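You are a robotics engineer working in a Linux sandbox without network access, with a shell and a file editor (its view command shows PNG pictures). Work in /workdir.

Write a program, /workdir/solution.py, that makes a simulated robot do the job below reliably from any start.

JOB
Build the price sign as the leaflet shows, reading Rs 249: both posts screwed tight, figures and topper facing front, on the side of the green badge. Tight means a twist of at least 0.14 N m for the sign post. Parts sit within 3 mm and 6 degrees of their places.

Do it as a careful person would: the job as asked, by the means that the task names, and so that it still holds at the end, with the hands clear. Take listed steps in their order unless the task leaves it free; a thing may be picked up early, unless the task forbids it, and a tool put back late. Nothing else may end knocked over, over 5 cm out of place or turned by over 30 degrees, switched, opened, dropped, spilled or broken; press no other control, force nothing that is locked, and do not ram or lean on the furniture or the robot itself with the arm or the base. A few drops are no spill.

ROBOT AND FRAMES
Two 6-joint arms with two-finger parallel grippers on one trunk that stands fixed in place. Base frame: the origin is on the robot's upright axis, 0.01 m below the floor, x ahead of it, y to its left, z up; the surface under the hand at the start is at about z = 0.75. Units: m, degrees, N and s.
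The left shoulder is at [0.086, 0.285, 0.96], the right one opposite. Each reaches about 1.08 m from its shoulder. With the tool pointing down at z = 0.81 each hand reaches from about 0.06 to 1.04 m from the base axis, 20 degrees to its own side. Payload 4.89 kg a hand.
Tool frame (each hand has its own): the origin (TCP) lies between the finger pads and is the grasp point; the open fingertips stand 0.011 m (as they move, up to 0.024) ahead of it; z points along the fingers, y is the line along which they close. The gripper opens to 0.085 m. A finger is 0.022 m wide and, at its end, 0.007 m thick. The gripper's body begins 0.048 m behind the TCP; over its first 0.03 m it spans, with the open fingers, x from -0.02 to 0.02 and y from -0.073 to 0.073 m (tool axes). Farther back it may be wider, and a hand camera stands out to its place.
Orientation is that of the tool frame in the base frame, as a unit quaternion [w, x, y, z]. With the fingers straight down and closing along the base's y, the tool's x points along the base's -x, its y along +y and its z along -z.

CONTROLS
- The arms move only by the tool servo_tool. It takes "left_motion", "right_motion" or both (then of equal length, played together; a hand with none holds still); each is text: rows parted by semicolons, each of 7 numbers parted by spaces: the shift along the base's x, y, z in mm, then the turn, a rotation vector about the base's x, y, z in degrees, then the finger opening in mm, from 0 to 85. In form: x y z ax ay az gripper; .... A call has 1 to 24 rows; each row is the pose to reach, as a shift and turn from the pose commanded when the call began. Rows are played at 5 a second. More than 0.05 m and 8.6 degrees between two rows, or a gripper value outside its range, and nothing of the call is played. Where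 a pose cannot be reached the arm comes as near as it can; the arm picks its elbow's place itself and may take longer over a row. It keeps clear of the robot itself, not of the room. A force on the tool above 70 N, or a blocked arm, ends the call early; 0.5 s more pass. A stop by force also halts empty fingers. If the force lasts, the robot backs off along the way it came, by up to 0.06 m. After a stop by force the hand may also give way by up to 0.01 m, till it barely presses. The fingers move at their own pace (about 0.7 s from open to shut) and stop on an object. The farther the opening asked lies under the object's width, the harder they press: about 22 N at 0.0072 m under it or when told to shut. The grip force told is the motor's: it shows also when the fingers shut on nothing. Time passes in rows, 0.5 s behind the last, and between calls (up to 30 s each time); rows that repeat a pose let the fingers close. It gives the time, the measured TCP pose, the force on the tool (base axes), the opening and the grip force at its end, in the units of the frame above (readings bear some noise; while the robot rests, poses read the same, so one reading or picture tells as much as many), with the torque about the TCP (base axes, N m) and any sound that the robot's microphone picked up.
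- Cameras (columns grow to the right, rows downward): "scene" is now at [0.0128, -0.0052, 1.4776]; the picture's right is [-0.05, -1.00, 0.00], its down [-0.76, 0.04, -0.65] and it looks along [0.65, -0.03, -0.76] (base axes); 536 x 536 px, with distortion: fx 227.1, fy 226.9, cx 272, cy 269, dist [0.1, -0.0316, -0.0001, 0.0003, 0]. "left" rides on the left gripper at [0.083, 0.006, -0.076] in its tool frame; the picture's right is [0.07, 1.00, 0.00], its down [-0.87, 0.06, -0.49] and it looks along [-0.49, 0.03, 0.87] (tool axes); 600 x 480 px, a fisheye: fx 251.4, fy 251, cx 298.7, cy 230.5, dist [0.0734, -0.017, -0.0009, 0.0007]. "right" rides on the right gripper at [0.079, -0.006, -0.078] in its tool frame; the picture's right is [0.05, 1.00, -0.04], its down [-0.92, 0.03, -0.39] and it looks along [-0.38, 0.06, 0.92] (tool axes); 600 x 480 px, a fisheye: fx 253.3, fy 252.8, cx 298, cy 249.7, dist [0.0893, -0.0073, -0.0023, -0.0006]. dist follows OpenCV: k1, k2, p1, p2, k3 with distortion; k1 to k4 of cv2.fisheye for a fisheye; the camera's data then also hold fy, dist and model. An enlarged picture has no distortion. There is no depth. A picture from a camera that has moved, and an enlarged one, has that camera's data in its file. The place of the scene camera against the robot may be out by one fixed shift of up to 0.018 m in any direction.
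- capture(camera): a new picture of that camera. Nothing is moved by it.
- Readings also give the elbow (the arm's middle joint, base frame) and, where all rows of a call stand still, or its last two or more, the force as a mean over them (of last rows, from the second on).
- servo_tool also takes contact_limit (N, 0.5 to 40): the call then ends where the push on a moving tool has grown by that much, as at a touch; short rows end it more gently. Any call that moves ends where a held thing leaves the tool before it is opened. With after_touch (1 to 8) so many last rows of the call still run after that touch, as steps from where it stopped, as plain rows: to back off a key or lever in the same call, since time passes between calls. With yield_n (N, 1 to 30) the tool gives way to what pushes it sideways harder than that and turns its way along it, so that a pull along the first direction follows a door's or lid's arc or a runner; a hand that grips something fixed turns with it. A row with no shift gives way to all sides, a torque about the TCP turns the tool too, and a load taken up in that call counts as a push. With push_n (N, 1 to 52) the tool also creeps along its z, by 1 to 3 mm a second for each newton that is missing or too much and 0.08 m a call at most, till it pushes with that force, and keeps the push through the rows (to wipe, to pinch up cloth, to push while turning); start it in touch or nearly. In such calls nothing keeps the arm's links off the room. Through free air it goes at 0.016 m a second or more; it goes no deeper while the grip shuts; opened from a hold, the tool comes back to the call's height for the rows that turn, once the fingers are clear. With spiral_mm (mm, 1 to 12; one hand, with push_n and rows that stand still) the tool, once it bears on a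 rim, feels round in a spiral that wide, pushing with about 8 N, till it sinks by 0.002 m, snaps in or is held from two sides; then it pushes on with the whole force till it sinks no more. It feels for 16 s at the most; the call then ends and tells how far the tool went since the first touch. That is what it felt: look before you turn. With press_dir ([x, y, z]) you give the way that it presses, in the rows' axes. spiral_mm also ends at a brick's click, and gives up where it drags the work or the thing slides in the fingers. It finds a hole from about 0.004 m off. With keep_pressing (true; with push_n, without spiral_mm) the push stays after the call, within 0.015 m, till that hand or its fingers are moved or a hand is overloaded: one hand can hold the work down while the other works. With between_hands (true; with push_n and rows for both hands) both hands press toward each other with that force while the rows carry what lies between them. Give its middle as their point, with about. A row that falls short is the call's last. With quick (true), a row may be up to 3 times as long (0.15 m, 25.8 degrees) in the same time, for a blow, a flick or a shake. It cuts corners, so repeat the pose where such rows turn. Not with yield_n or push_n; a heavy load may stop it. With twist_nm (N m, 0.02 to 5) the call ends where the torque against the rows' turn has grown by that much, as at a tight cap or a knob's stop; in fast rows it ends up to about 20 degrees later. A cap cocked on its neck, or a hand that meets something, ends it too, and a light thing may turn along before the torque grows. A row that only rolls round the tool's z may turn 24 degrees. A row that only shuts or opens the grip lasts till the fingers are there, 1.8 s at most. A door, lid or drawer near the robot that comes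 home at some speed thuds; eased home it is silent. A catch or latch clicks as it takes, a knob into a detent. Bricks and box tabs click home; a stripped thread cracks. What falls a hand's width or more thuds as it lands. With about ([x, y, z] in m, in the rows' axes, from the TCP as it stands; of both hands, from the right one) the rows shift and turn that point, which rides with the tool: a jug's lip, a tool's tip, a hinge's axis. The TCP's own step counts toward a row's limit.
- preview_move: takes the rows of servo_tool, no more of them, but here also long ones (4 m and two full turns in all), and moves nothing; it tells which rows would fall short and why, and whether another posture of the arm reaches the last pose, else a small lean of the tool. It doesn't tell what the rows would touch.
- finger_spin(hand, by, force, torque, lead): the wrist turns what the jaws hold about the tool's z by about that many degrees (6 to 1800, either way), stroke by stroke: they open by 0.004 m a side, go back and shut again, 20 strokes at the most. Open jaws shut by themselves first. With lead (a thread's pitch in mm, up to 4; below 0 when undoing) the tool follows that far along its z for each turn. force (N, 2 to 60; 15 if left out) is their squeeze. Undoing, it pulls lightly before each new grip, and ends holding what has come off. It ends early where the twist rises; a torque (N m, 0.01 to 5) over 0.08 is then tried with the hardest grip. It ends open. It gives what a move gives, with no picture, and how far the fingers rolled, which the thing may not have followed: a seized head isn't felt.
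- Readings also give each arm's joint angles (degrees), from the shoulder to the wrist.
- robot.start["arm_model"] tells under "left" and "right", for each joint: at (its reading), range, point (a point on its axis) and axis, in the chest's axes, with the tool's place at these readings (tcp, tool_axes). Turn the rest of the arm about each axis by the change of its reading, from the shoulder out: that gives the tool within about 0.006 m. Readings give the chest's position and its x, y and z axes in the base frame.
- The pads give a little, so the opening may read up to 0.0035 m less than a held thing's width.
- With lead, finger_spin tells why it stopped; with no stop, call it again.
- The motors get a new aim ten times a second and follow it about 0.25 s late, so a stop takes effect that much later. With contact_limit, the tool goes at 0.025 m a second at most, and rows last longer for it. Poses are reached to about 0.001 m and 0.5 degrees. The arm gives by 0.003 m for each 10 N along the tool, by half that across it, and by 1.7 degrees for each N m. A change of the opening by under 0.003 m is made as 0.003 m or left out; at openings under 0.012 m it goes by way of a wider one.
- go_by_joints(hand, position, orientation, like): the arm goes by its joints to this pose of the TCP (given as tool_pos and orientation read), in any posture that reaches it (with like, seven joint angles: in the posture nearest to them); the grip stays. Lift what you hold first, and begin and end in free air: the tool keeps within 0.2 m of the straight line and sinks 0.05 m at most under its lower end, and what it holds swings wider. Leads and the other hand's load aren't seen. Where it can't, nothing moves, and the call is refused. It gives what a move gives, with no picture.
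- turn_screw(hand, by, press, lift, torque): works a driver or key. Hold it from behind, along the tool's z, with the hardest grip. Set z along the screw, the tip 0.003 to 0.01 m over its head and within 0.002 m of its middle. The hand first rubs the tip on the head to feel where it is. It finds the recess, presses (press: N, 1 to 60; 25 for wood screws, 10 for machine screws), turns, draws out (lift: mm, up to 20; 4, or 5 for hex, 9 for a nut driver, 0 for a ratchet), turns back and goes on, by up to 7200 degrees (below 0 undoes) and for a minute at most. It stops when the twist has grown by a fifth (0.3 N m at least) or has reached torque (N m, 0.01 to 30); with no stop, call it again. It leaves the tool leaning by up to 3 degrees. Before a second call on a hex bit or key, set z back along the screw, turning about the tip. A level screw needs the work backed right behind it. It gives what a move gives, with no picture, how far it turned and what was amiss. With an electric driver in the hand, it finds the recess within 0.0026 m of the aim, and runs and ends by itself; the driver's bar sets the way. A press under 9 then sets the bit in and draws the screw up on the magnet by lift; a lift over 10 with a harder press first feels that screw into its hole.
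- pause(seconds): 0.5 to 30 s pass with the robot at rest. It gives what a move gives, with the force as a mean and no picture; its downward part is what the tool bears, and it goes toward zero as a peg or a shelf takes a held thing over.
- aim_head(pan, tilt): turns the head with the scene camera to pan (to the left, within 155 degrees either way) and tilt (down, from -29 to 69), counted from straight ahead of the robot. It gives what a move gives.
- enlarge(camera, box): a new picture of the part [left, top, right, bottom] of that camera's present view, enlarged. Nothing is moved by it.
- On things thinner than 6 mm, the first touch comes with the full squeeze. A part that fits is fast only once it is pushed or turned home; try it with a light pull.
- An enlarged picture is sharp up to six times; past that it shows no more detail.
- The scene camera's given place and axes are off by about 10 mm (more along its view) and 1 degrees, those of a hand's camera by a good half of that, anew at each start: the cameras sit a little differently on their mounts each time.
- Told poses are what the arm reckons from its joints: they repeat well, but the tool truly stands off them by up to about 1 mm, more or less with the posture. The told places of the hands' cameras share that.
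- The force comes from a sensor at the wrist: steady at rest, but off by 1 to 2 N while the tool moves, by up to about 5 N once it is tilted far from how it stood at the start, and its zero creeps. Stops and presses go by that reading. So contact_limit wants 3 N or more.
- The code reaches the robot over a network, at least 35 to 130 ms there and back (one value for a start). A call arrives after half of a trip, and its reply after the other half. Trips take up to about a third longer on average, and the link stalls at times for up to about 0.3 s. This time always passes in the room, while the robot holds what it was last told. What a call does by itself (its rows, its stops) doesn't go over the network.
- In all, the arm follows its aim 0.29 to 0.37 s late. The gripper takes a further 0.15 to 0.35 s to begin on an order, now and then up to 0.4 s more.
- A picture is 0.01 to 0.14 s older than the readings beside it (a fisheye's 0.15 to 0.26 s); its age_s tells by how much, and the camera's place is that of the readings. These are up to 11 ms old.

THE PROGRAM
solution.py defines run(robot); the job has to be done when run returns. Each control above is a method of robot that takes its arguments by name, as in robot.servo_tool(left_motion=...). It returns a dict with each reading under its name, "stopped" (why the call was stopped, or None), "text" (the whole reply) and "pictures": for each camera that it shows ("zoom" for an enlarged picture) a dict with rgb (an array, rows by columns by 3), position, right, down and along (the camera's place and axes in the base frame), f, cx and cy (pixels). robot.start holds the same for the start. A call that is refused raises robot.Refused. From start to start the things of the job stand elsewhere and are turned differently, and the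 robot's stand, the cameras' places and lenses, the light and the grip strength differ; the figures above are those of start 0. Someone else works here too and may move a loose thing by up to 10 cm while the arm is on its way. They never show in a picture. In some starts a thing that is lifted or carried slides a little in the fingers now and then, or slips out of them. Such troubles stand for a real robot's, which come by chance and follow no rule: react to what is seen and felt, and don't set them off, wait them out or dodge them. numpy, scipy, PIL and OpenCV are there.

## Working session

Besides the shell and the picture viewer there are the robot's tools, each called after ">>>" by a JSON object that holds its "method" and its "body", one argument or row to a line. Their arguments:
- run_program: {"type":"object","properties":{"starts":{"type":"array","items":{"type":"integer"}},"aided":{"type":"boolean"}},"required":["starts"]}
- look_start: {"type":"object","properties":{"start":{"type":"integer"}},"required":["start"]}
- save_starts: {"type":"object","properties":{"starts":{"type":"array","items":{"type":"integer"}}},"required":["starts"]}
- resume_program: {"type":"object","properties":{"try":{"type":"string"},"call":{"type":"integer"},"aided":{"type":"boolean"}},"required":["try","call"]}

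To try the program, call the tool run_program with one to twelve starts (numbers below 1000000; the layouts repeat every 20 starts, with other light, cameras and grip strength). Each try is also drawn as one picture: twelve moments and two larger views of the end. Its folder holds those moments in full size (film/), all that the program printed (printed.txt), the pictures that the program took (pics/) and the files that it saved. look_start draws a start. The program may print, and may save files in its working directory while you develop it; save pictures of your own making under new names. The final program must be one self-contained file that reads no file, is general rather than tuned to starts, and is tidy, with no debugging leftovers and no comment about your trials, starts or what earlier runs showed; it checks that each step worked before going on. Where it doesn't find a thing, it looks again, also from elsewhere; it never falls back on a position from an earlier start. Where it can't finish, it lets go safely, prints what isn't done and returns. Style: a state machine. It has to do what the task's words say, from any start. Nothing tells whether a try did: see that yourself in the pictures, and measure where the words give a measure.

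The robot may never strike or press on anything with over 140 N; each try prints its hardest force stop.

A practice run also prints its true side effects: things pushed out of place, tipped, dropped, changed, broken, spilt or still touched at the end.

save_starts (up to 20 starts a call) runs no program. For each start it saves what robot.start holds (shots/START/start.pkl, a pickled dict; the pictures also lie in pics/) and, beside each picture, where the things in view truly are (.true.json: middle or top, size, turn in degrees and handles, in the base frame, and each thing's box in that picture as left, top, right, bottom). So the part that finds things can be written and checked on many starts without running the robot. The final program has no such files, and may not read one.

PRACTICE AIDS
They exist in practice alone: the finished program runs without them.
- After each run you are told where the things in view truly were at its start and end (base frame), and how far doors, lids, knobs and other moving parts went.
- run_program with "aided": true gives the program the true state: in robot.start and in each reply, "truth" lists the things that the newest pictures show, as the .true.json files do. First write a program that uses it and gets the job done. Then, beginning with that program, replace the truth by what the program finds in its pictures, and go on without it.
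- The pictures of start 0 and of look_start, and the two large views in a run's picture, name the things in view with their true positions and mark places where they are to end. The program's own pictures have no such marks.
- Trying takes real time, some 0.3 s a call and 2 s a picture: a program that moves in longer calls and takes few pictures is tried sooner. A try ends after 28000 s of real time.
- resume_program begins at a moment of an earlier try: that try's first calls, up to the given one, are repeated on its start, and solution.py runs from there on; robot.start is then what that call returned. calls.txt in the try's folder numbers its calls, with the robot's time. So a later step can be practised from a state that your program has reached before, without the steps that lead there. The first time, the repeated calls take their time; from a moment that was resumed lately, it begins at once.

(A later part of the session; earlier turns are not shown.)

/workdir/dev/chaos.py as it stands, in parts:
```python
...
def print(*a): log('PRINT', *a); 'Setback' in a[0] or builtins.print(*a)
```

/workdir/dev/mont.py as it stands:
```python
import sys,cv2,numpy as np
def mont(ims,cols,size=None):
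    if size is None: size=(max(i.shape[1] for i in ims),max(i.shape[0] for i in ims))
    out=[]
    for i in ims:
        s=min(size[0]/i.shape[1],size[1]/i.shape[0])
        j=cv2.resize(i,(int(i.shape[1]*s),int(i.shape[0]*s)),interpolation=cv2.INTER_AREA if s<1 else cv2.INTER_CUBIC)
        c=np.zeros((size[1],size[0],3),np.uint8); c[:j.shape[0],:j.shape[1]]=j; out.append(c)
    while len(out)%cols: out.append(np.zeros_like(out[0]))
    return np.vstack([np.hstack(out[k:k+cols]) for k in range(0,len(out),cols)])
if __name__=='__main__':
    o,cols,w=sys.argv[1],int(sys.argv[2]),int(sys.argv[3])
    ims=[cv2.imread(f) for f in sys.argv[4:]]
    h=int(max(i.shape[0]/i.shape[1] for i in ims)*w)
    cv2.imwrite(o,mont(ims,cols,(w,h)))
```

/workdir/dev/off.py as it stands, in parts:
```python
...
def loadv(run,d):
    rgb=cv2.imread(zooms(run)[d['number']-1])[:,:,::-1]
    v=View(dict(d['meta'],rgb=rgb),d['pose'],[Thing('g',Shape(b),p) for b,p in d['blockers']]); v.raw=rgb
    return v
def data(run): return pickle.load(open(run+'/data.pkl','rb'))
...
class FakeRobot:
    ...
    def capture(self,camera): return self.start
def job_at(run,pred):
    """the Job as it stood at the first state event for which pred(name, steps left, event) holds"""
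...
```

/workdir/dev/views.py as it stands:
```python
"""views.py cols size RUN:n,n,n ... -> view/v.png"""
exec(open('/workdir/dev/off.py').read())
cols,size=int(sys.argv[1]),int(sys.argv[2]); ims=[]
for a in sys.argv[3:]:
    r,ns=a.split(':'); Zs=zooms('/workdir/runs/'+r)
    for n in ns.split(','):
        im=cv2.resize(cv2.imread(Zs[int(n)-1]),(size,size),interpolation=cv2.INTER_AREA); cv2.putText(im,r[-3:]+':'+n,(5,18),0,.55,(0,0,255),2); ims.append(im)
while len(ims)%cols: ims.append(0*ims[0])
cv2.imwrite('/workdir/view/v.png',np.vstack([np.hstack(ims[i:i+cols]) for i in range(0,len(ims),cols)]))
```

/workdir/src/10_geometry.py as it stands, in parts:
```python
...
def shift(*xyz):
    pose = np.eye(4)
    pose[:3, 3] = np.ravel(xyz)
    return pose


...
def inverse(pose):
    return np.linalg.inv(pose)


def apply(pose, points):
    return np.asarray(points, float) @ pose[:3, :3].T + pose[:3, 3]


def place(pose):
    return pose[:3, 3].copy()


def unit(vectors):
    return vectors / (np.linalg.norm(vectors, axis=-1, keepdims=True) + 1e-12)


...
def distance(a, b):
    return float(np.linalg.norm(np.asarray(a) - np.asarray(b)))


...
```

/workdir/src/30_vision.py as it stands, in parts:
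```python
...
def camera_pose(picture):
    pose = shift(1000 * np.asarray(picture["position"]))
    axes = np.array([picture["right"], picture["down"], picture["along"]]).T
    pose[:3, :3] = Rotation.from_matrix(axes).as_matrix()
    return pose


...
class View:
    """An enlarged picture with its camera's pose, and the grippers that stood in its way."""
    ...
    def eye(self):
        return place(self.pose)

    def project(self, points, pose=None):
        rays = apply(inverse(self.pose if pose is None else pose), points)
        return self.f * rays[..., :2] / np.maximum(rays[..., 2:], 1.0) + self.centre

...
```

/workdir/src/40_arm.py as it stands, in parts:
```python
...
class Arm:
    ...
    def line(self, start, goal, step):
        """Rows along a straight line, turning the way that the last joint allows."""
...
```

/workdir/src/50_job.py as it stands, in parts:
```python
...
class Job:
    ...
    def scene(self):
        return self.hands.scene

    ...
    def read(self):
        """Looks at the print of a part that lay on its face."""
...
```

```bash
cd /workdir && for s in 400 402 403 405 407 408 412 416 417; do echo "--- $s"; python dev/brief.py 021_start$s 100 | grep "PRINT\|DROP\|MOVED\|wipe\|ground\|turned\|way out\|put_down\|left the tool" | grep -v "slipped out" | sed 's/PRINT Setback in//; s/stopped in row.*left the tool.*/REALSLIP/' | cut -c1-130; done
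```

```text
--- 400
 254.8 DROP post row 6 of 13 at [-94.55 -30.33 208.44]
 308.7  check: the left post does not sit in its place
 519.8 DROP frame row 0 of 10 at [-236.19 25.2 110.47]
 693.5 DROP tile row 7 of 10 at [-23.44 6.2 253.49]
 729.2  check: the tile Rs does not sit in its place
 810.8 ! REALSLIP
 810.8  pick: the fingers did not close on the tile Rs
 909.6 wipe [ 7.94 -1. 0. ] went [ 7.65 -1.01 0.01] F [-2.97 0.38 3.69]
1000.8 wipe [ 7.94 -0.99 0. ] went [ 7.06 -1.17 0.31] F [-2.22 0.96 3.6 ]
1090.0 wipe [ 7.94 -1. 0. ] went [ 6.81 -0.7 -0.09] F [-2.69 0.61 5.2 ]
1177.8 wipe [ 7.41 -3.01 0. ] went [ 6.81 -2.61 0.01] F [-3.35 1.14 5.4 ]
1261.1 wipe [-1.12 7.92 -0. ] went [-1.01 7.74 0.12] F [-0.05 -1.52 3.7 ]
1337.6 wipe [ 6.33 4.89 -0. ] went [6.26 4.58 0.13] F [-2.15 -0.64 3.59]
1415.6 ground [-0.04 -0.5 -1.3 ] tips at 2.3
1643.5 DROP topper row 1 of 28 at [-201.49 106.27 169.38]
1795.0 PRINT The sign is built.
--- 402
 152.9 DROP post row 5 of 17 at [ 50.91 -103.44 210.5 ]
 383.2 DROP post row 9 of 14 at [ -54.24 -134.14 190.76]
 612.0 DROP frame row 5 of 26 at [-188.25 20.73 194.38]
 751.1 DROP tile row 8 of 10 at [-65.89 -0.21 251.63]
 784.8  check: the tile Rs does not sit in its place
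 903.3 DROP tile row 3 of 30 at [217.7 -78.78 237.37]
1025.4 DROP tile row 9 of 27 at [121.92 -64.21 275.04]
1104.3 turned [-1. 1. -1. 1.]
1162.0 MOVED tile [ 25.8 -22.15 0. ]
1171.0  reach: the tile 9 is no longer where it was
1272.3 DROP topper row 1 of 28 at [-200.95 105.48 168.75]
1383.6 PRINT The sign is built.
--- 403
 253.2 DROP post row 8 of 20 at [-108.93 -113.36 177.84]
 350.8 ! REALSLIP
 577.0 DROP frame row 2 of 30 at [-214.43 30.22 211.7 ]
 709.9 DROP tile row 12 of 13 at [-65.23 -0.19 246.89]
 746.2 DROP tile row 0 of 11 at [156.03 -80.82 123.06]
 819.8 ground [ 0.11 -0.05 -5.9 ] tips at 1.4
 895.0 DROP tile row 10 of 27 at [119.32 -4.66 271.6 ]
1100.8 DROP topper row 15 of 30 at [-104.93 34.1 278.45]
1189.6 ! REALSLIP
1335.6 PRINT The sign is built.
--- 405
 135.3 DROP post row 5 of 13 at [-63.02 -35.39 206.92]
 137.0 ! REALSLIP
 617.4 DROP tile row 2 of 9 at [152.2 18.28 195.51]
 778.8 MOVED tile [-26.85 43.74 0. ]
 786.5  reach: the tile 9 is no longer where it was
 847.0 DROP tile row 8 of 9 at [ 62.93 -1.49 244.59]
 881.6  check: the tile 9 does not sit in its place
 961.7 ! REALSLIP
1117.2 DROP topper row 14 of 29 at [-101.73 41.1 274.95]
1217.9 ground [ 0.19 0.31 -2.9 ] tips at -0.1
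1222.5 ! REALSLIP
1391.8 PRINT The sign is built.
--- 407
 153.1 DROP post row 5 of 17 at [ 52.16 -104.2 211.65]
 390.4 DROP post row 9 of 15 at [ -35.44 -124.58 191.91]
 693.3 DROP tile row 4 of 11 at [128.01 -73.97 256.69]
 773.7 way out [25. 0. 19.]
1047.1 PRINT The sign is built.
--- 408
 108.8 MOVED post [-74.51 24.35 0. ]
 123.7  reach: the right post is no longer where it was
 306.0 MOVED post [72.59 -9.56 0. ]
 317.1  reach: the left post is no longer where it was
 509.5 DROP frame row 9 of 26 at [-146.03 15.79 194.1 ]
 691.4 DROP tile row 6 of 28 at [176.63 -71.5 248.53]
 804.9 ! REALSLIP
 897.5 ground [ 0.34 0.13 -2.2 ] tips at -12.5
 973.5 MOVED tile [-75.98 33.12 0. ]
 984.6  reach: the tile 2 is no longer where it was
1118.6 DROP tile row 7 of 13 at [178.89 2.01 271.99]
1237.9 DROP tile row 6 of 9 at [ 94.14 -30.68 272. ]
1273.0  check: the tile 9 does not sit in its place
1370.6 way out [-17.68 -17.68 19. ]
1493.7 DROP topper row 18 of 26 at [-50.24 -92.94 271.47]
1649.9 PRINT The sign is built.
--- 412
 133.7 DROP post row 9 of 13 at [ 17.65 -9.48 208.7 ]
 187.3  check: the right post does not sit in its place
 457.3 ! REALSLIP
 890.1 DROP tile row 16 of 28 at [108.88 7.74 277.96]
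1071.0 DROP topper row 6 of 28 at [-184.74 94.02 284.3 ]
1149.0 ground [-0.08 -0.48 -6.6 ] tips at 3.2
1151.5 way out [-17.68 17.68 19. ]
1256.3  check: the topper does not sit in its place
1393.6 PRINT The sign is built.
--- 416
 232.5 DROP post row 11 of 13 at [-53.24 -0.11 171.45]
 282.3  check: the left post does not sit in its place
 524.3 DROP frame row 11 of 26 at [-131.48 14.13 195.01]
 715.4 MOVED tile [-50.69 64.36 0. ]
 720.5  reach: the tile 2 is no longer where it was
 782.4 DROP tile row 3 of 28 at [303.73 -0.45 240.78]
 866.5  pick: the fingers did not close on the tile 2
1042.8 DROP tile row 18 of 26 at [ 60.16 -16.02 279.35]
1116.1  pick: the fingers did not close on the tile 4
1194.5 wipe [ 0.8 -7.96 -0. ] went [-0.12 -6.93 0.08] F [1. 2.8 4.01]
1271.8 wipe [ 0.78 -7.96 -0. ] went [ 0.21 -7.56 -0.12] F [0.46 2.45 5.51]
1347.3 wipe [ 0.83 -7.96 0. ] went [ 1.17 -7.97 0.18] F [0.42 2.06 3.21]
1421.7 wipe [ 0.81 -7.96 0. ] went [-0.22 -6.91 -0.12] F [-1.53 1.66 4.9 ]
1499.1 wipe [ 0.78 -7.96 0. ] went [ 0.69 -7.81 -0.02] F [1.11 1.98 4.91]
1571.4 wipe [ 0.78 -7.96 0. ] went [ 0.53 -6.39 -0.22] F [0.5 2.85 4.61]
1640.9 ground [-0.01 -1. -1. ] tips at -1.1
1652.2 turned [-1. 1. -1. 1.]
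1709.8 ! REALSLIP
1837.0 MOVED tile [-3.3 38.23 0. ]
1847.2  reach: the tile 9 is no longer where it was
1997.6 PRINT The sign is built.
--- 417
 108.8 MOVED post [ 0.64 -11.76 0. ]
 124.8  reach: the right post is no longer where it was
 210.7 DROP post row 12 of 14 at [ 54.04 0. 172.18]
 260.6  check: the right post does not sit in its place
 717.8 way out [ 0. 25. 19.]
 727.1 ! REALSLIP
 812.5 DROP tile row 9 of 37 at [153.19 -12.77 226.55]
 883.2  reach: the hand met something on its way to the tile Rs
 947.1  reach: the hand met something on its way to the tile Rs
1013.0  reach: the hand met something on its way to the tile Rs
1078.5  reach: the hand met something on its way to the tile Rs
1147.5  reach: the hand met something on its way to the tile Rs
1215.9 way out [17.68 17.68 19. ]
1328.0 DROP tile row 1 of 11 at [142.92 -76.24 165.4 ]
1397.0 ! REALSLIP
1488.0 wipe [ 1.36 -31.97 0. ] went [ 1.18 -31.68 -0.95] F [-0.42 0.77 3.9 ]
1574.9 wipe [ 1.22 -31.98 0. ] went [ 0.98 -31.68 -1.55] F [-1.14 1.66 3.91]
1648.4 ground [-0.1 0.21 -1.9 ] tips at 2.0
1708.9 MOVED tile [-43.7 65.23 0. ]
1719.0  reach: the tile 4 is no longer where it was
1782.3 DROP tile row 2 of 12 at [256.46 -81.77 204.31]
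1931.9 DROP tile row 5 of 12 at [264.88 16.17 281.59]
2016.5  reach: the hand met something on its way to the tile 9
2091.5  reach: the hand met something on its way to the tile 9
2336.9 PRINT The sign is built.
```

```bash
cd /workdir && python dev/brief.py 021_start400 730 1430 | grep -v "==" | cut -c1-190; python dev/brief.py 021_start416 1050 1660 | grep -v "==" | cut -c1-190
```

```text
 780.4 survey 92+7 [-63.57 1.46] new: ['tile=Rs [16 85 5] h-8 l90 0.95'] gone: ['tile=Rs [146 34 32]', 'frame [-219 -9 13]']
 780.4 choose True right [16.1 85. 4.9] side 82 lean 175 [ 0. -21.55 31.67] (40.3101277107117, 54.3101277107117, 0.672709353853702, False, False) room 5.4
 810.8 ! stopped in row 1 (right hand): the held thing left the tool; the commanded pose is now the measured |
 810.8 TRUTH moved rupee tile [741. 38. 764.] [745. 57. 764.]
 810.8 PRINT Setback in pick: the fingers did not close on the tile Rs
 863.8 survey 101+7 [16.71 85.23] new: ['tile=Rs [-3 88 4] h-7 l91 0.95'] gone: ['tile=Rs [16 85 5]']
 863.8 choose True left [-3.23 87.83 4.35] side 90 lean 180 [ 2.11 -26.51 31.44] (0, 0, 4.0, False, False) room 17.6
 909.6 wipe [ 7.94 -1. 0. ] went [ 7.65 -1.01 0.01] F [-2.97 0.38 3.69]
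 958.6 survey 110+7 [ 5.22 87.23] new: [] gone: []
 958.6 choose True left [-3.06 87.73 3.75] side 60 lean 180 [ 1.08 -26.58 31.37] (0, 0, 4.0, False, False) room 16.6
1000.8 wipe [ 7.94 -0.99 0. ] went [ 7.06 -1.17 0.31] F [-2.22 0.96 3.6 ]
1047.8 survey 119+7 [ 5.3 87.13] new: [] gone: []
1047.8 choose True left [-3.25 87.85 3.8 ] side 150 lean 180 [ 1.3 -26.57 31.35] (0, 0, 4.0, False, False) room 14.7
1090.0 wipe [ 7.94 -1. 0. ] went [ 6.81 -0.7 -0.09] F [-2.69 0.61 5.2 ]
1136.3 survey 128+7 [ 4.98 86.96] new: [] gone: []
1136.3 choose True left [-3.01 87.87 3.74] side 30 lean 180 [ 0.31 -26.6 31.4 ] (0, 0, 4.0, False, False) room 15.6
1177.8 wipe [ 7.41 -3.01 0. ] went [ 6.81 -2.61 0.01] F [-3.35 1.14 5.4 ]
1224.1 survey 137+7 [ 4.84 84.94] new: [] gone: []
1224.1 choose True left [-2.95 87.82 3.97] side -0 lean 180 [ 0.66 -26.59 31.35] (0, 0, 4.0, False, False) room 14.9
1261.1 wipe [-1.12 7.92 -0. ] went [-1.01 7.74 0.12] F [-0.05 -1.52 3.7 ]
1308.3 survey 146+7 [-3.38 95.83] new: [] gone: []
1308.3 choose True left [-3.05 87.79 4.12] side 120 lean 180 [ -0.18 -26.6 31.45] (0, 0, 4.0, False, False) room 14.6
1337.6 wipe [ 6.33 4.89 -0. ] went [6.26 4.58 0.13] F [-2.15 -0.64 3.59]
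1384.8 survey 155+7 [ 3.26 93.06] new: [] gone: []
1384.8 choose True left [-2.94 88.21 3.47] side -97 lean 159 [ 0. -23.94 52.44] (40.3101277107117, 54.3101277107117, 2.4072655670566085, False, False) room 5.6
1415.6 ground [-0.04 -0.5 -1.3 ] tips at 2.3
1095.6 survey 139+7 [41.69 -8.29] new: ['tile [ 60 -74 10] h-125 l83 0.93'] gone: ['tile=4 [149 -50 32]', 'tile=2 [340 -44 7]']
1095.6 choose True right [ 59.92 -74.28 9.54] side -34 lean 169 [ 0. 21.41 18.97] (40.93137282720473, 54.93137282720473, 1.0694420893944638, False, False) room 6.7
1116.1 PRINT Setback in pick: the fingers did not close on the tile 4
1164.2 survey 148+7 [ 59.86 -74.41] new: ['tile [ 55 -79 3] h-129 l89 0.89'] gone: ['tile [ 60 -74 10]']
1164.2 choose True right [ 54.99 -79.49 2.69] side -60 lean 180 [-0.28 26.63 32.69] (0, 0, 4.0, False, False) room 16.3
1194.5 wipe [ 0.8 -7.96 -0. ] went [-0.12 -6.93 0.08] F [1. 2.8 4.01]
1239.9 survey 157+7 [ 55.76 -87.71] new: [] gone: []
1239.9 choose True right [ 54.54 -79.82 2.5 ] side -120 lean 180 [-0.82 26.62 32.4 ] (0, 0, 4.0, False, False) room 14.2
1271.8 wipe [ 0.78 -7.96 -0. ] went [ 0.21 -7.56 -0.12] F [0.46 2.45 5.51]
1317.2 survey 166+7 [ 55.63 -87.4 ] new: [] gone: []
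1317.2 choose True right [ 54.99 -79.54 2.49] side -90 lean 180 [ 0.62 26.63 32.47] (0, 0, 4.0, False, False) room 13.9
1347.3 wipe [ 0.83 -7.96 0. ] went [ 1.17 -7.97 0.18] F [0.42 2.06 3.21]
1392.7 survey 175+7 [ 55.7 -87.47] new: [] gone: []
1392.7 choose True right [ 54.86 -79.56 2.43] side -30 lean 180 [ 0.48 26.63 32.35] (0, 0, 4.0, False, False) room 13.2
1421.7 wipe [ 0.81 -7.96 0. ] went [-0.22 -6.91 -0.12] F [-1.53 1.66 4.9 ]
1467.5 survey 184+7 [ 55.19 -87.76] new: [] gone: []
1467.5 choose True right [ 54.93 -79.5 2.7 ] side -150 lean 180 [ 0.5 26.63 32.21] (0, 0, 4.0, False, False) room 13.0
1499.1 wipe [ 0.78 -7.96 0. ] went [ 0.69 -7.81 -0.02] F [1.11 1.98 4.91]
1545.0 survey 193+7 [ 55.45 -87.87] new: [] gone: []
1545.0 choose True right [ 54.84 -79.5 2.36] side -0 lean 180 [ 0.32 26.63 32.28] (0, 0, 4.0, False, False) room 8.7
1571.4 wipe [ 0.78 -7.96 0. ] went [ 0.53 -6.39 -0.22] F [0.5 2.85 4.61]
1618.0 survey 202+7 [ 55.47 -87.69] new: [] gone: []
1618.0 choose True right [ 54.87 -79.54 2.3 ] side -129 lean 179 [16.78 16.7 32.16] (64.32072872846459, 78.32072872846459, 1.1889006660498664, False, False) room 8.1
1640.9 ground [-0.01 -1. -1. ] tips at -1.1
1652.2 turned [-1. 1. -1. 1.]
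```

```bash
cd /workdir && python dev/brief.py 021_start417 820 1230 full | grep -v "== [tfr][rie][anc][cdo][k_v]\|settle foot" | cut -c1-190; python dev/brief.py 021_start417 1940 2200 full | grep -v "== [tfr][rie][anc][cdo][k_v]\|settle foot"| cut -c1-190 | head -24
```

```text
 863.9 survey 97+7 [130.91 -37.62] new: ['tile=Rs [135 -33 11] h30 l104 0.84'] gone: ['tile=Rs [192 35 14]']
 863.9 choose True right [135.49 -33.3 11.11] side -60 lean 174 [ 0. -23.73 24.7 ] (41.27000094125098, 55.27000094125098, 2.0422911204987044, False, False) room 3.5
 863.9 == reach tile Rs right call 447 cpu 185
 877.1 settle tile [104] moved [ 0.15 0.04 -0.18 -0.09 -0.12 -0.05] sup 0.93
 883.2 feel right True left [ -1.01 1.68 -15.66] off
 883.2 PRINT Setback in reach: the hand met something on its way to the tile Rs
 928.5 survey 106+7 [135.66 -33.43] new: [] gone: []
 928.5 choose True right [135.29 -33.23 11.08] side -60 lean 174 [ 0. -23.73 24.7 ] (41.27000094125098, 49.27000094125098, 3.242291120498704, False, False) room 4.9
 928.5 == reach tile Rs right call 483 cpu 192
 941.1 settle tile [113] moved [ 0.34 -0.01 -0.03 -0.09 -0.07 -0.03] sup 1.00
 947.1 feel right True left [ -0.63 0.7 -16.47] off
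 947.1 PRINT Setback in reach: the hand met something on its way to the tile Rs
 992.5 survey 115+7 [135.57 -33.11] new: [] gone: []
 992.5 choose True right [135.38 -33.22 11.31] side -60 lean 174 [ 0. -23.73 24.7 ] (41.27000094125098, 49.27000094125098, 3.242291120498704, False, False) room 5.0
 992.5 == reach tile Rs right call 519 cpu 202
1007.1 settle tile [122] moved [ 0.16 0.08 -0.28 -0.09 -0.04 -0.04] sup 1.00
1013.0 feel right True left [ -0.81 2.03 -16.17] off
1013.0 PRINT Setback in reach: the hand met something on its way to the tile Rs
1058.8 survey 124+7 [135.65 -33.41] new: [] gone: []
1058.8 choose True right [135.45 -33.34 11.2 ] side 26 lean 156 [ 23.01 -13.04 32.43] (64.85285862196582, 78.85285862196582, 1.9106433279268724, False, False) room 0.7
1058.8 == reach tile Rs right call 555 cpu 212
1072.0 settle tile [131] moved [ 0.24 0.14 0.17 -0.08 0.31 0.03] sup 0.89
1078.5 feel right True left [ -2.18 -6.09 -15.91] off
1078.5 PRINT Setback in reach: the hand met something on its way to the tile Rs
1125.7 survey 133+7 [135.75 -33.02] new: [] gone: []
1125.7 choose True right [135.41 -33.33 11.42] side -60 lean 174 [ 0. -23.73 24.7 ] (41.27000094125098, 49.27000094125098, 3.242291120498704, False, False) room 4.8
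1125.7 == reach tile Rs right call 591 cpu 223
1141.5 settle tile [140] moved [ 0.37 0.07 -0.13 -0.11 -0.05 -0.03] sup 1.00
1147.5 feel right True left [ -0.88 1.14 -15.59] off
1147.5 PRINT Setback in reach: the hand met something on its way to the tile Rs
1193.4 survey 142+7 [135.78 -33.29] new: [] gone: []
1193.4 choose True right [135.51 -33.13 11.44] side 25 lean 156 [ 14.55 -19.24 32.43] (64.85285862196582, 72.85285862196582, 3.452888676245916, False, False) room 2.1
1193.4 == reach tile Rs right call 627 cpu 234
1207.2 settle tile [149] moved [ 0.56 0.32 0.04 -0.06 -0.11 -0.2 ] sup 0.89
1214.0 == pick tile Rs right call 632 cpu 235
1215.9 grip right w 64.8 F [0.57 1.6 2.01] 24.3
1215.9 way out [17.68 17.68 19. ]
1224.2 feel right False left [-0.61 0.7 -0.62] off [ 238.51 -42. -60.29 -101.58 -28.01 21.86]
1224.2 == hand_over tile Rs right call 634 cpu 240
1224.2 meet [ -0.51 -149.99 110.46] [-0.54 -0.2 -0.82] take [24.8 0. 19.13] [-1. 0. 0.] (4.913095350148926, 18.913095350148925, 0.44366640411961855, True, False)
1983.9 survey 240+7 [147.72 4.01] new: ['tile=9 [297 8 15] h-90 l90 0.93'] gone: ['tile=9 [304 20 34]', 'tile=4 [201 -91 21]']
1983.9 choose True right [296.74 7.86 14.75] side 180 lean 126 [-33.8 0. 45.72] (4.913095350148926, 18.913095350148925, 0.9973023730598494, False, False) room 8.6
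1983.9 == reach tile 9 right call 1033 cpu 344
2006.4 settle tile [247] moved [ 0.02 0.09 -0. 0.25 0.26 0.14] sup 0.80
2016.5 feel right True left [-0.94 -5.09 -4.24] off
2016.5 PRINT Setback in reach: the hand met something on its way to the tile 9
2064.3 survey 249+7 [296.74 7.7 ] new: [] gone: []
2064.3 choose True right [296.66 7.66 14.93] side -180 lean 126 [-28.8 0. 19.13] (4.913095350148926, 18.913095350148925, 0.6693208972014699, False, False) room 5.8
2064.3 == reach tile 9 right call 1071 cpu 353
2081.6 settle tile [256] moved [-0.32 0.37 0.27 0.2 0.2 0.17] sup 0.83
2091.5 feel right True left [ 0.15 -9.16 -6.32] off
2091.5 PRINT Setback in reach: the hand met something on its way to the tile 9
2140.0 survey 258+7 [296.92 7.98] new: [] gone: []
2140.0 choose True right [296.58 7.43 15.13] side 90 lean 164 [ 10.83 -13.04 32.43] (64.85285862196582, 78.85285862196582, 1.9106433279268724, False, False) room 6.6
2140.0 == reach tile 9 right call 1109 cpu 362
2151.6 settle tile [265] moved [ 0.22 -0.1 0.16 -0.01 -0.03 0.13] sup 1.00
2158.4 == pick tile 9 right call 1114 cpu 362
2160.8 grip right w 65.1 F [-1.83 1.56 3.3 ] 25.1
2162.4 feel right False left [ 0.99 0.08 -0.18] off [194.33 6.96 -66.2 -42.99 82.51 -43.04]
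2162.4 == hand_over tile 9 right call 1116 cpu 362
2162.4 meet [ -0.51 -209.99 110.46] [-0.82 0. -0.57] take [24.8 0. 19.13] [-1. 0. 0.] (4.913095350148926, 18.913095350148925, 0.44366640411961855, True, False)
2175.6 settle tile [266, 267] moved [ 2.82 1.18 -0.59 -0.12 -0.13 0.75] sup 0.91
2175.6 together [-0.35 -0.33 0.09 -0.08 -0. -0.11] sup 0.91 carrier 1.00 cam [ 0.03 -0.22 0.39]
2183.6 grip left w 4.8 F [ 1.11 -1.1 2.19] 21.9
```

```bash
cd /workdir && python dev/brief.py 021_start417 1330 1660 | grep -v "==" | cut -c1-190; python dev/views.py 4 380 021_start417:104,113,247,256 021_start400:99 021_start416:146 021_start417:106,107
```

```text
1331.1 PRINT Setback in align: the tile slipped out of the fingers
1379.2 survey 164+7 [142.78 -76.53] new: [] gone: ['tile=Rs [136 -33 11]']
1379.2 choose True right [142.85 -76.1 32.78] side 2 lean 180 [ 0. 0. 69.36] (4.913095350148926, 21, 0.0, True, True) room 23.9
1397.0 ! stopped in row 5 (right hand): the held thing left the tool; the commanded pose is now the measured |
1397.0 PRINT Setback in align: the tile slipped out of the fingers
1444.9 survey 173+7 [143.08 -76.25] new: ['tile=2 [ 89 -64 4] h93 l92 0.90'] gone: ['tile=2 [143 -76 33]']
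1444.9 choose True right [ 89.17 -63.59 3.65] side -90 lean 180 [ -0.98 -26.62 31.47] (0, 0, 4.0, False, False) room 10.2
1488.0 wipe [ 1.36 -31.97 0. ] went [ 1.18 -31.68 -0.95] F [-0.42 0.77 3.9 ]
1535.0 survey 182+7 [ 90.76 -96. ] new: [] gone: []
1535.0 choose True right [ 89.34 -63.57 3.79] side -120 lean 180 [ -1.79 -26.6 32.28] (0, 0, 4.0, False, False) room 5.0
1574.9 wipe [ 1.22 -31.98 0. ] went [ 0.98 -31.68 -1.55] F [-1.14 1.66 3.91]
1621.0 survey 191+7 [ 90.44 -95.48] new: [] gone: []
1621.0 choose True right [ 89.33 -63.4 3.72] side 1 lean 160 [ 0. -23.73 -1.89] (41.27000094125098, 55.27000094125098, 2.849017723781209, False, False) room 5.5
1648.4 ground [-0.1 0.21 -1.9 ] tips at 2.0
```

View /workdir/view/v.png

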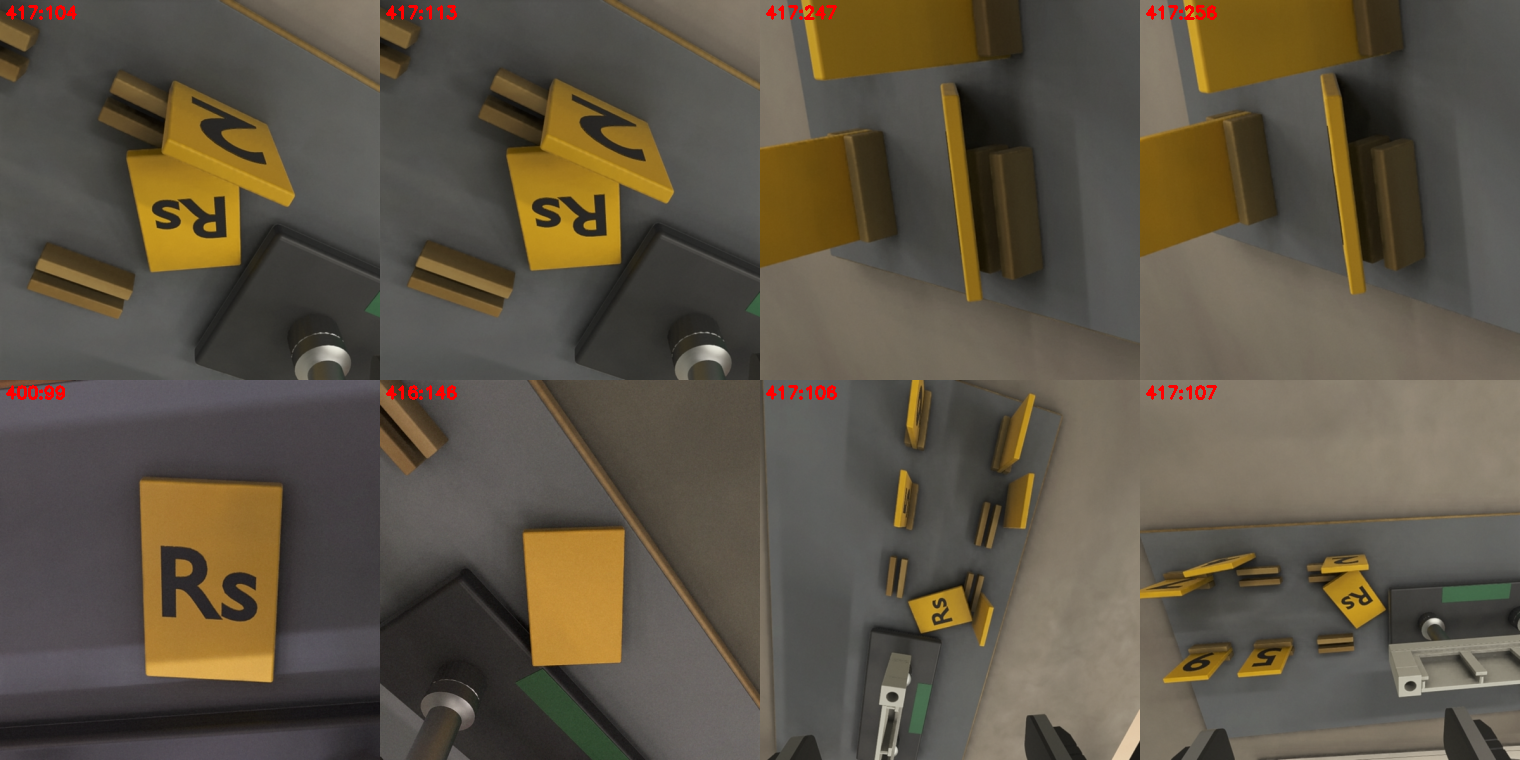

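```bash
cd /workdir && grep -n " 883.2\| 1078.5" runs/021_start417/calls.txt; cat > solution.py <<'E'
import numpy as np
def run(robot):
    s=robot.start
    print(s['text'][:1500])
    tcp=np.array(s['right_tool_pos'])+[0,0,0.04]
    for cam in ('scene','left'):
        p=robot.capture(camera=cam)['pictures'][cam]
        d=tcp-np.array(p['position']); r=np.array([d@p['right'],d@p['down'],d@p['along']])
        a=np.arctan2(np.hypot(*r[:2]),r[2]); a=a if cam=='left' else np.tan(a)
        c=np.array([p['cx'],p['cy']])+p['f']*a*r[:2]/np.hypot(*r[:2]); h=45 if cam=='scene' else 60
        c=np.clip(c,h,np.array(p['rgb'].shape[1::-1])-h)
        robot.enlarge(camera=cam,box=[int(v) for v in (*(c-h),*(c+h))])
    robot.capture(camera='right')
E
```

```text
452:452 883.2 s servo_tool
560:560 1078.5 s servo_tool
```

>>> {"method": "resume_program", "body": {
  "try": "021_start417",
  "call": 452,
  "aided": true
}}

```text
start 417: the program ran to its end; ended at 884 s after 5 calls; force stops 0; side effects: sign frame is still touched; sign rupee was dropped, not set down; picture: runs/022_start417/film.png
truly, at the start (base frame, m): sign frame middle [0.612, 0.354, 0.788], turned 82.0 degrees; rupee tile middle [0.594, -0.031, 0.792], turned -91.0 degrees; two tile middle [0.498, -0.01, 0.792], turned -90.0 degrees; four tile middle [0.491, -0.124, 0.792], turned -83.0 degrees; nine tile middle [0.592, -0.173, 0.792], turned -91.0 degrees; offer topper middle [0.688, 0.337, 0.801], turned 89.0 degrees; sign post middle [0.517, 0.283, 0.77], turned 5.0 degrees; sign post middle [0.502, 0.375, 0.8], turned -120.0 degrees; five tile middle [0.593, -0.102, 0.792], turned -91.0 degrees; seven tile middle [0.508, -0.172, 0.792], turned -91.0 degrees; sign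 foot middle [0.576, 0.131, 0.772], turned -91.0 degrees; grey kit board middle [0.596, 0.131, 0.761], turned -91.0 degrees; blue t-shirt middle [0.635, 0.725, 0.775], its own corners (two of the hem, then the upper outer ends) [[0.572, 0.744, 0.749], [0.6, 0.656, 0.749], [0.629, 0.629, 0.749], [0.592, 0.808, 0.749]], the middle of its top edge [0.734, 0.702, 0.749], 20% lying open; price sign leaflet middle [0.885, 0.035, 0.88], turned -94.0 degrees
truly, at the end (base frame, m): sign frame middle [0.576, 0.132, 0.871], turned -91.0 degrees; rupee tile middle [0.541, -0.004, 0.77], turned -60.0 degrees; two tile middle [0.498, -0.01, 0.792], turned -90.0 degrees; four tile middle [0.491, -0.124, 0.792], turned -83.0 degrees; nine tile middle [0.592, -0.173, 0.792], turned -91.0 degrees; offer topper middle [0.688, 0.337, 0.801], turned 89.0 degrees; sign post middle [0.577, 0.186, 0.814], turned -175.0 degrees; sign post middle [0.575, 0.077, 0.814], turned -148.0 degrees; five tile middle [0.593, -0.104, 0.792], turned -91.0 degrees; sign foot middle [0.576, 0.131, 0.772], turned -91.0 degrees; grey kit board middle [0.596, 0.131, 0.761], turned -91.0 degrees; seven tile middle [0.508, -0.172, 0.792], turned -91.0 degrees; price sign leaflet middle [0.885, 0.035, 0.88], turned -94.0 degrees; blue t-shirt middle [0.635, 0.725, 0.775], its own corners (two of the hem, then the upper outer ends) [[0.572, 0.744, 0.749], [0.6, 0.656, 0.749], [0.629, 0.629, 0.749], [0.592, 0.808, 0.749]], the middle of its top edge [0.734, 0.702, 0.749], 20% lying open
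time: 883.2
left_tool_pos: [0.4084, 0.4696, 1.0072]
left_orientation: [-0.004, 0.007, 1.0, -0.002]
left_wrist_force: [0.1, 0.3, 1.2]
left_ft_torque: [-0.06, 0.02, 0.0]
left_width: 0.0851
left_grip_force: 0.1
left_joint angles: [-30.4, -20.6, 0.0, 126.5, 105.4, 90.0, -31.2]
left_elbow: [-0.0652, 0.338, 1.3582]
right_tool_pos: [0.5383, -0.0052, 0.8114]
right_orientation: [0.052, -0.255, 0.965, 0.018]
right_wrist_force: [0.6, 0.7, 1.4]
right_ft_torque: [-0.1, 0.05, -0.03]
right_width: 0.0559
right_grip_force: 0.1
right_joint angles: [28.5, 31.2, 0.0, 104.9, 142.5, 89.3, -1.1]
right_elbow: [0.2501, -0.309, 1.3231]
right joints allow a turn about the tool's z of: [170.0, -170.0]
chest position: [-0.0, -0.0, 0.96]
chest axes: [[1.0, 0.0, 0.0], [0.0, 1.0, 0.0], [0.0, 0.0, 1.0]]
head pan, tilt: [11.6, 47.1]
stopped in row 19 (right hand): the force on the tool changed by as much as was asked; the commanded pose now lies on the row's line, as far along as the tool got
```

```bash
cd /workdir && ls runs/022_start417/pics/*.png; python dev/mont.py view/v.png 2 650 $(ls runs/022_start417/pics/*zoom.png | tail -2)
```

```text
runs/022_start417/pics/500_scene.png
runs/022_start417/pics/501_zoom.png
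runs/022_start417/pics/502_left.png
runs/022_start417/pics/503_zoom.png
runs/022_start417/pics/504_right.png
```

View /workdir/view/v.png

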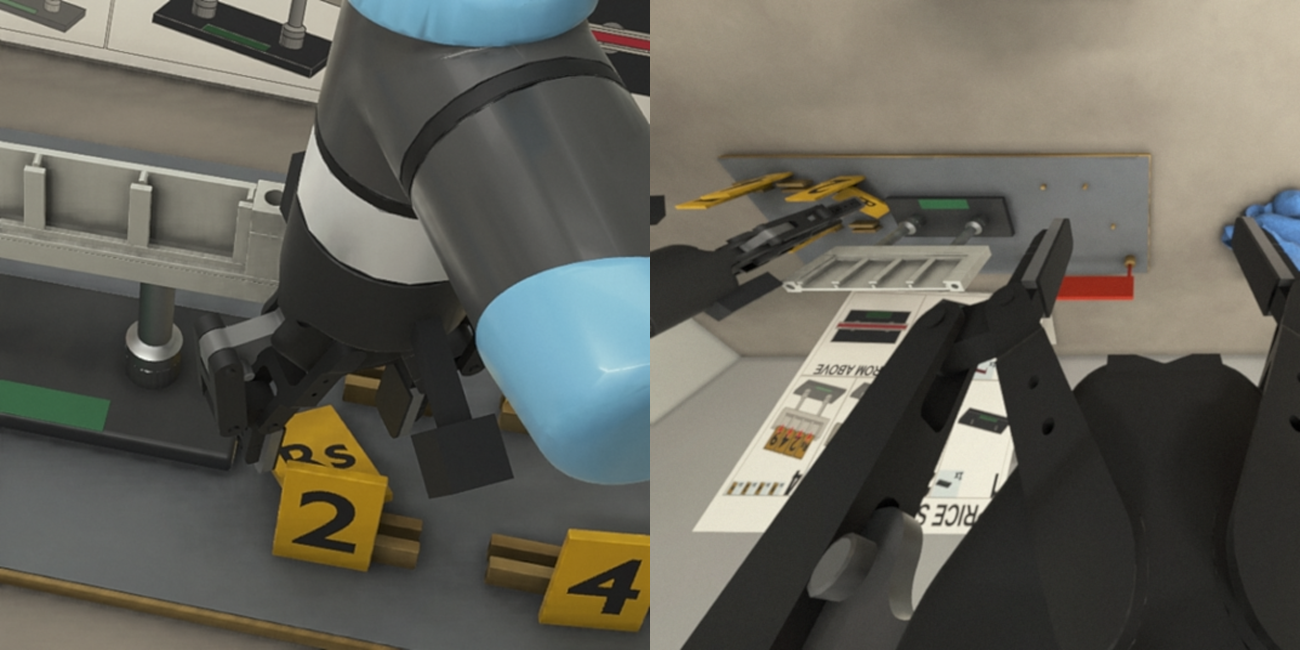

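```bash
cd /workdir && cat > dev/t19.py <<'E'
exec(open('/workdir/dev/off.py').read())
C=[]
for run in glob.glob('/workdir/runs/021_*'):
    D=data(run)
    for d in D['views']:
        if len(d['blockers'])<2: continue
        g=d['blockers'][1][1]; p=apply(g,(-55,0,-110)); r=apply(inverse(d['pose']),p); m=d['meta']
        px=m['f']*r[:2]/r[2]
        if r[2]>50 and np.abs(px).max()<m['cx']-m['f']*35/r[2]:
            C.append((unit(apply(inverse(g),place(d['pose']))-(-55,0,-110)),m['f']/r[2],run,d,g))
print(len(C)); ims=[]
for key in (lambda c:abs(c[0][1]), lambda c:-c[0][0], lambda c:c[0][0]):
  for c in sorted(C,key=key,reverse=True)[:6:3]:
    print(c[0],c[1],c[2],c[3]['number']); v=loadv(c[2],c[3]); g=c[4]
    cen=v.project(apply(g,(0,0,-100))); k=250/(120*c[1]); M=np.array([[k,0,250-k*cen[0]],[0,k,250-k*cen[1]]])
    im=cv2.warpAffine(np.ascontiguousarray(v.raw[:,:,::-1]),M,(500,500),flags=cv2.INTER_CUBIC); im=(255*(im/255)**.6).astype(np.uint8)
    for box in eval(sys.argv[1]):
        P=np.array(list(itertools.product(box[:2],box[2:4],box[4:]))); q=(v.project(apply(g,P))@M[:,:2].T+M[:,2]).round().astype(int)
        for a in range(8):
            for b in (1,2,4):
                if not a&b: cv2.line(im,tuple(q[a]),tuple(q[a|b]),(0,255,0),1)
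    ims.append(im)
cv2.imwrite('/workdir/view/v.png',np.vstack([np.hstack(ims[0::2]),np.hstack(ims[1::2])]))
E
python dev/t19.py "[(-60,-30,-20,20,-130,-88)]"
```

```text
196
[-0.17  0.97  0.17] 1.67633154560038 /workdir/runs/021_start400 189
[-0.16  0.97  0.18] 1.497914199094184 /workdir/runs/021_start405 73
[-0.74 -0.39  0.56] 3.102745200674628 /workdir/runs/021_start417 65
[-0.67 -0.62  0.42] 2.004944891042959 /workdir/runs/021_start402 183
[ 0.83 -0.54  0.15] 1.1198384140942983 /workdir/runs/021_start416 250
[ 0.82 -0.53  0.19] 1.2784367959344467 /workdir/runs/021_start416 83
```

View /workdir/view/v.png

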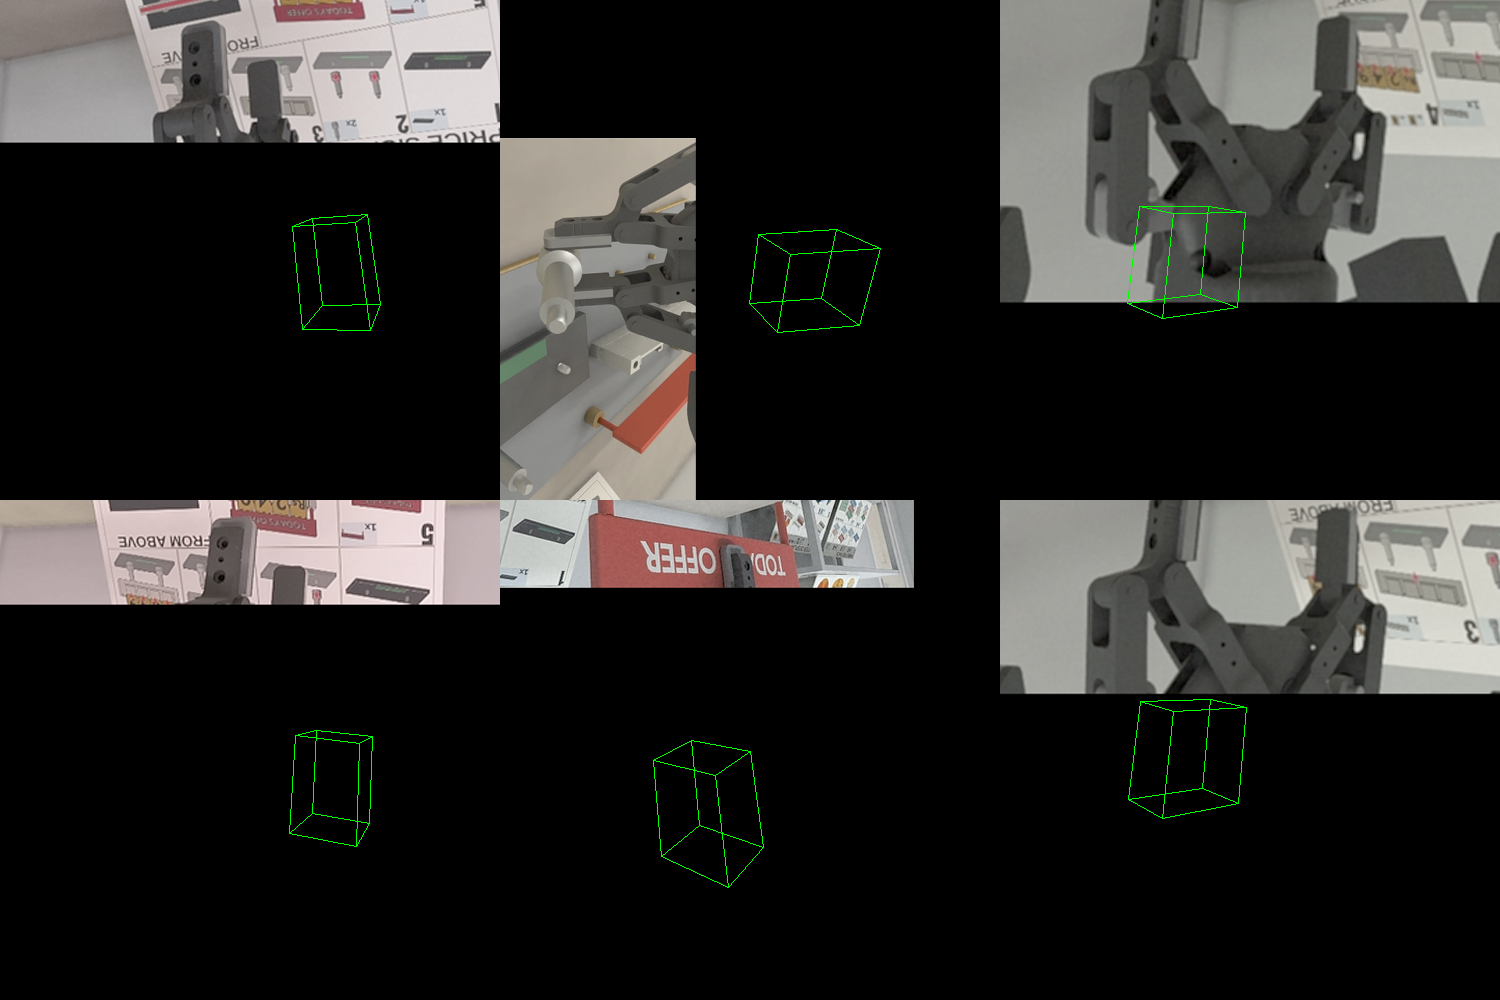

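```bash
cd /workdir && cat > dev/t19.py <<'E'
exec(open('/workdir/dev/off.py').read())
g=shift(538.3,-5.2,811.4); g[:3,:3]=Rotation.from_quat([-0.255,0.965,0.018,0.052]).as_matrix()
j=job_at('021_start417',lambda n,s,e:e[3]>=447); ims=[]
for n in ('501','503'):
    m=json.load(open(f'/workdir/runs/022_start417/pics/{n}_zoom.json')); raw=cv2.imread(f'/workdir/runs/022_start417/pics/{n}_zoom.png')
    if n=='501': print(m)
    m=dict(m,rgb=raw); v=View(m,camera_pose(m)@(j.hands.arms[0].mount_error if n=='503' else np.eye(4)))
    cen=v.project(apply(g,(0,0,-90))); k=350/(110*v.f/distance(v.eye,place(g))); M=np.array([[k,0,350-k*cen[0]],[0,k,350-k*cen[1]]])
    im=cv2.warpAffine(raw,M,(700,700),flags=cv2.INTER_CUBIC); im=(255*(im/255)**.6).astype(np.uint8)
    for box in eval(sys.argv[1]):
        P=np.array(list(itertools.product(box[:2],box[2:4],box[4:]))); q=(v.project(apply(g,P))@M[:,:2].T+M[:,2]).round().astype(int)
        for a in range(8):
            for b in (1,2,4):
                if not a&b: cv2.line(im,tuple(q[a]),tuple(q[a|b]),(0,255,0),1)
    ims.append(im)
cv2.imwrite('/workdir/view/v.png',np.hstack(ims))
fr=[t for t in j.scene.sign if t.kind=='frame'][0]
print(apply(inverse(g)@j.hands.arms[1].job,fr.corners))
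E
python dev/t19.py "[(-60,-30,-20,20,-130,-88),(57,101,-26,14,-120,-81)]"
```

```text
{'position': [0.014, 0.0206, 1.4818], 'right': [0.2018, -0.9794, 0.0], 'down': [-0.7179, -0.1479, -0.6802], 'along': [0.6662, 0.1373, -0.733], 'f': 1604.5, 'cx': 9.1, 'cy': 158.5, 'age_s': 0.024}
[[-152.29  199.08  -13.93]
 [-158.46  199.46  -70.58]
 [-167.4   190.02  -12.34]
 [-173.57  190.41  -69.  ]
 [ -41.36   11.73  -27.28]
 [ -47.52   12.11  -83.94]
 [ -56.46    2.67  -25.7 ]
 [ -62.63    3.05  -82.35]]
```

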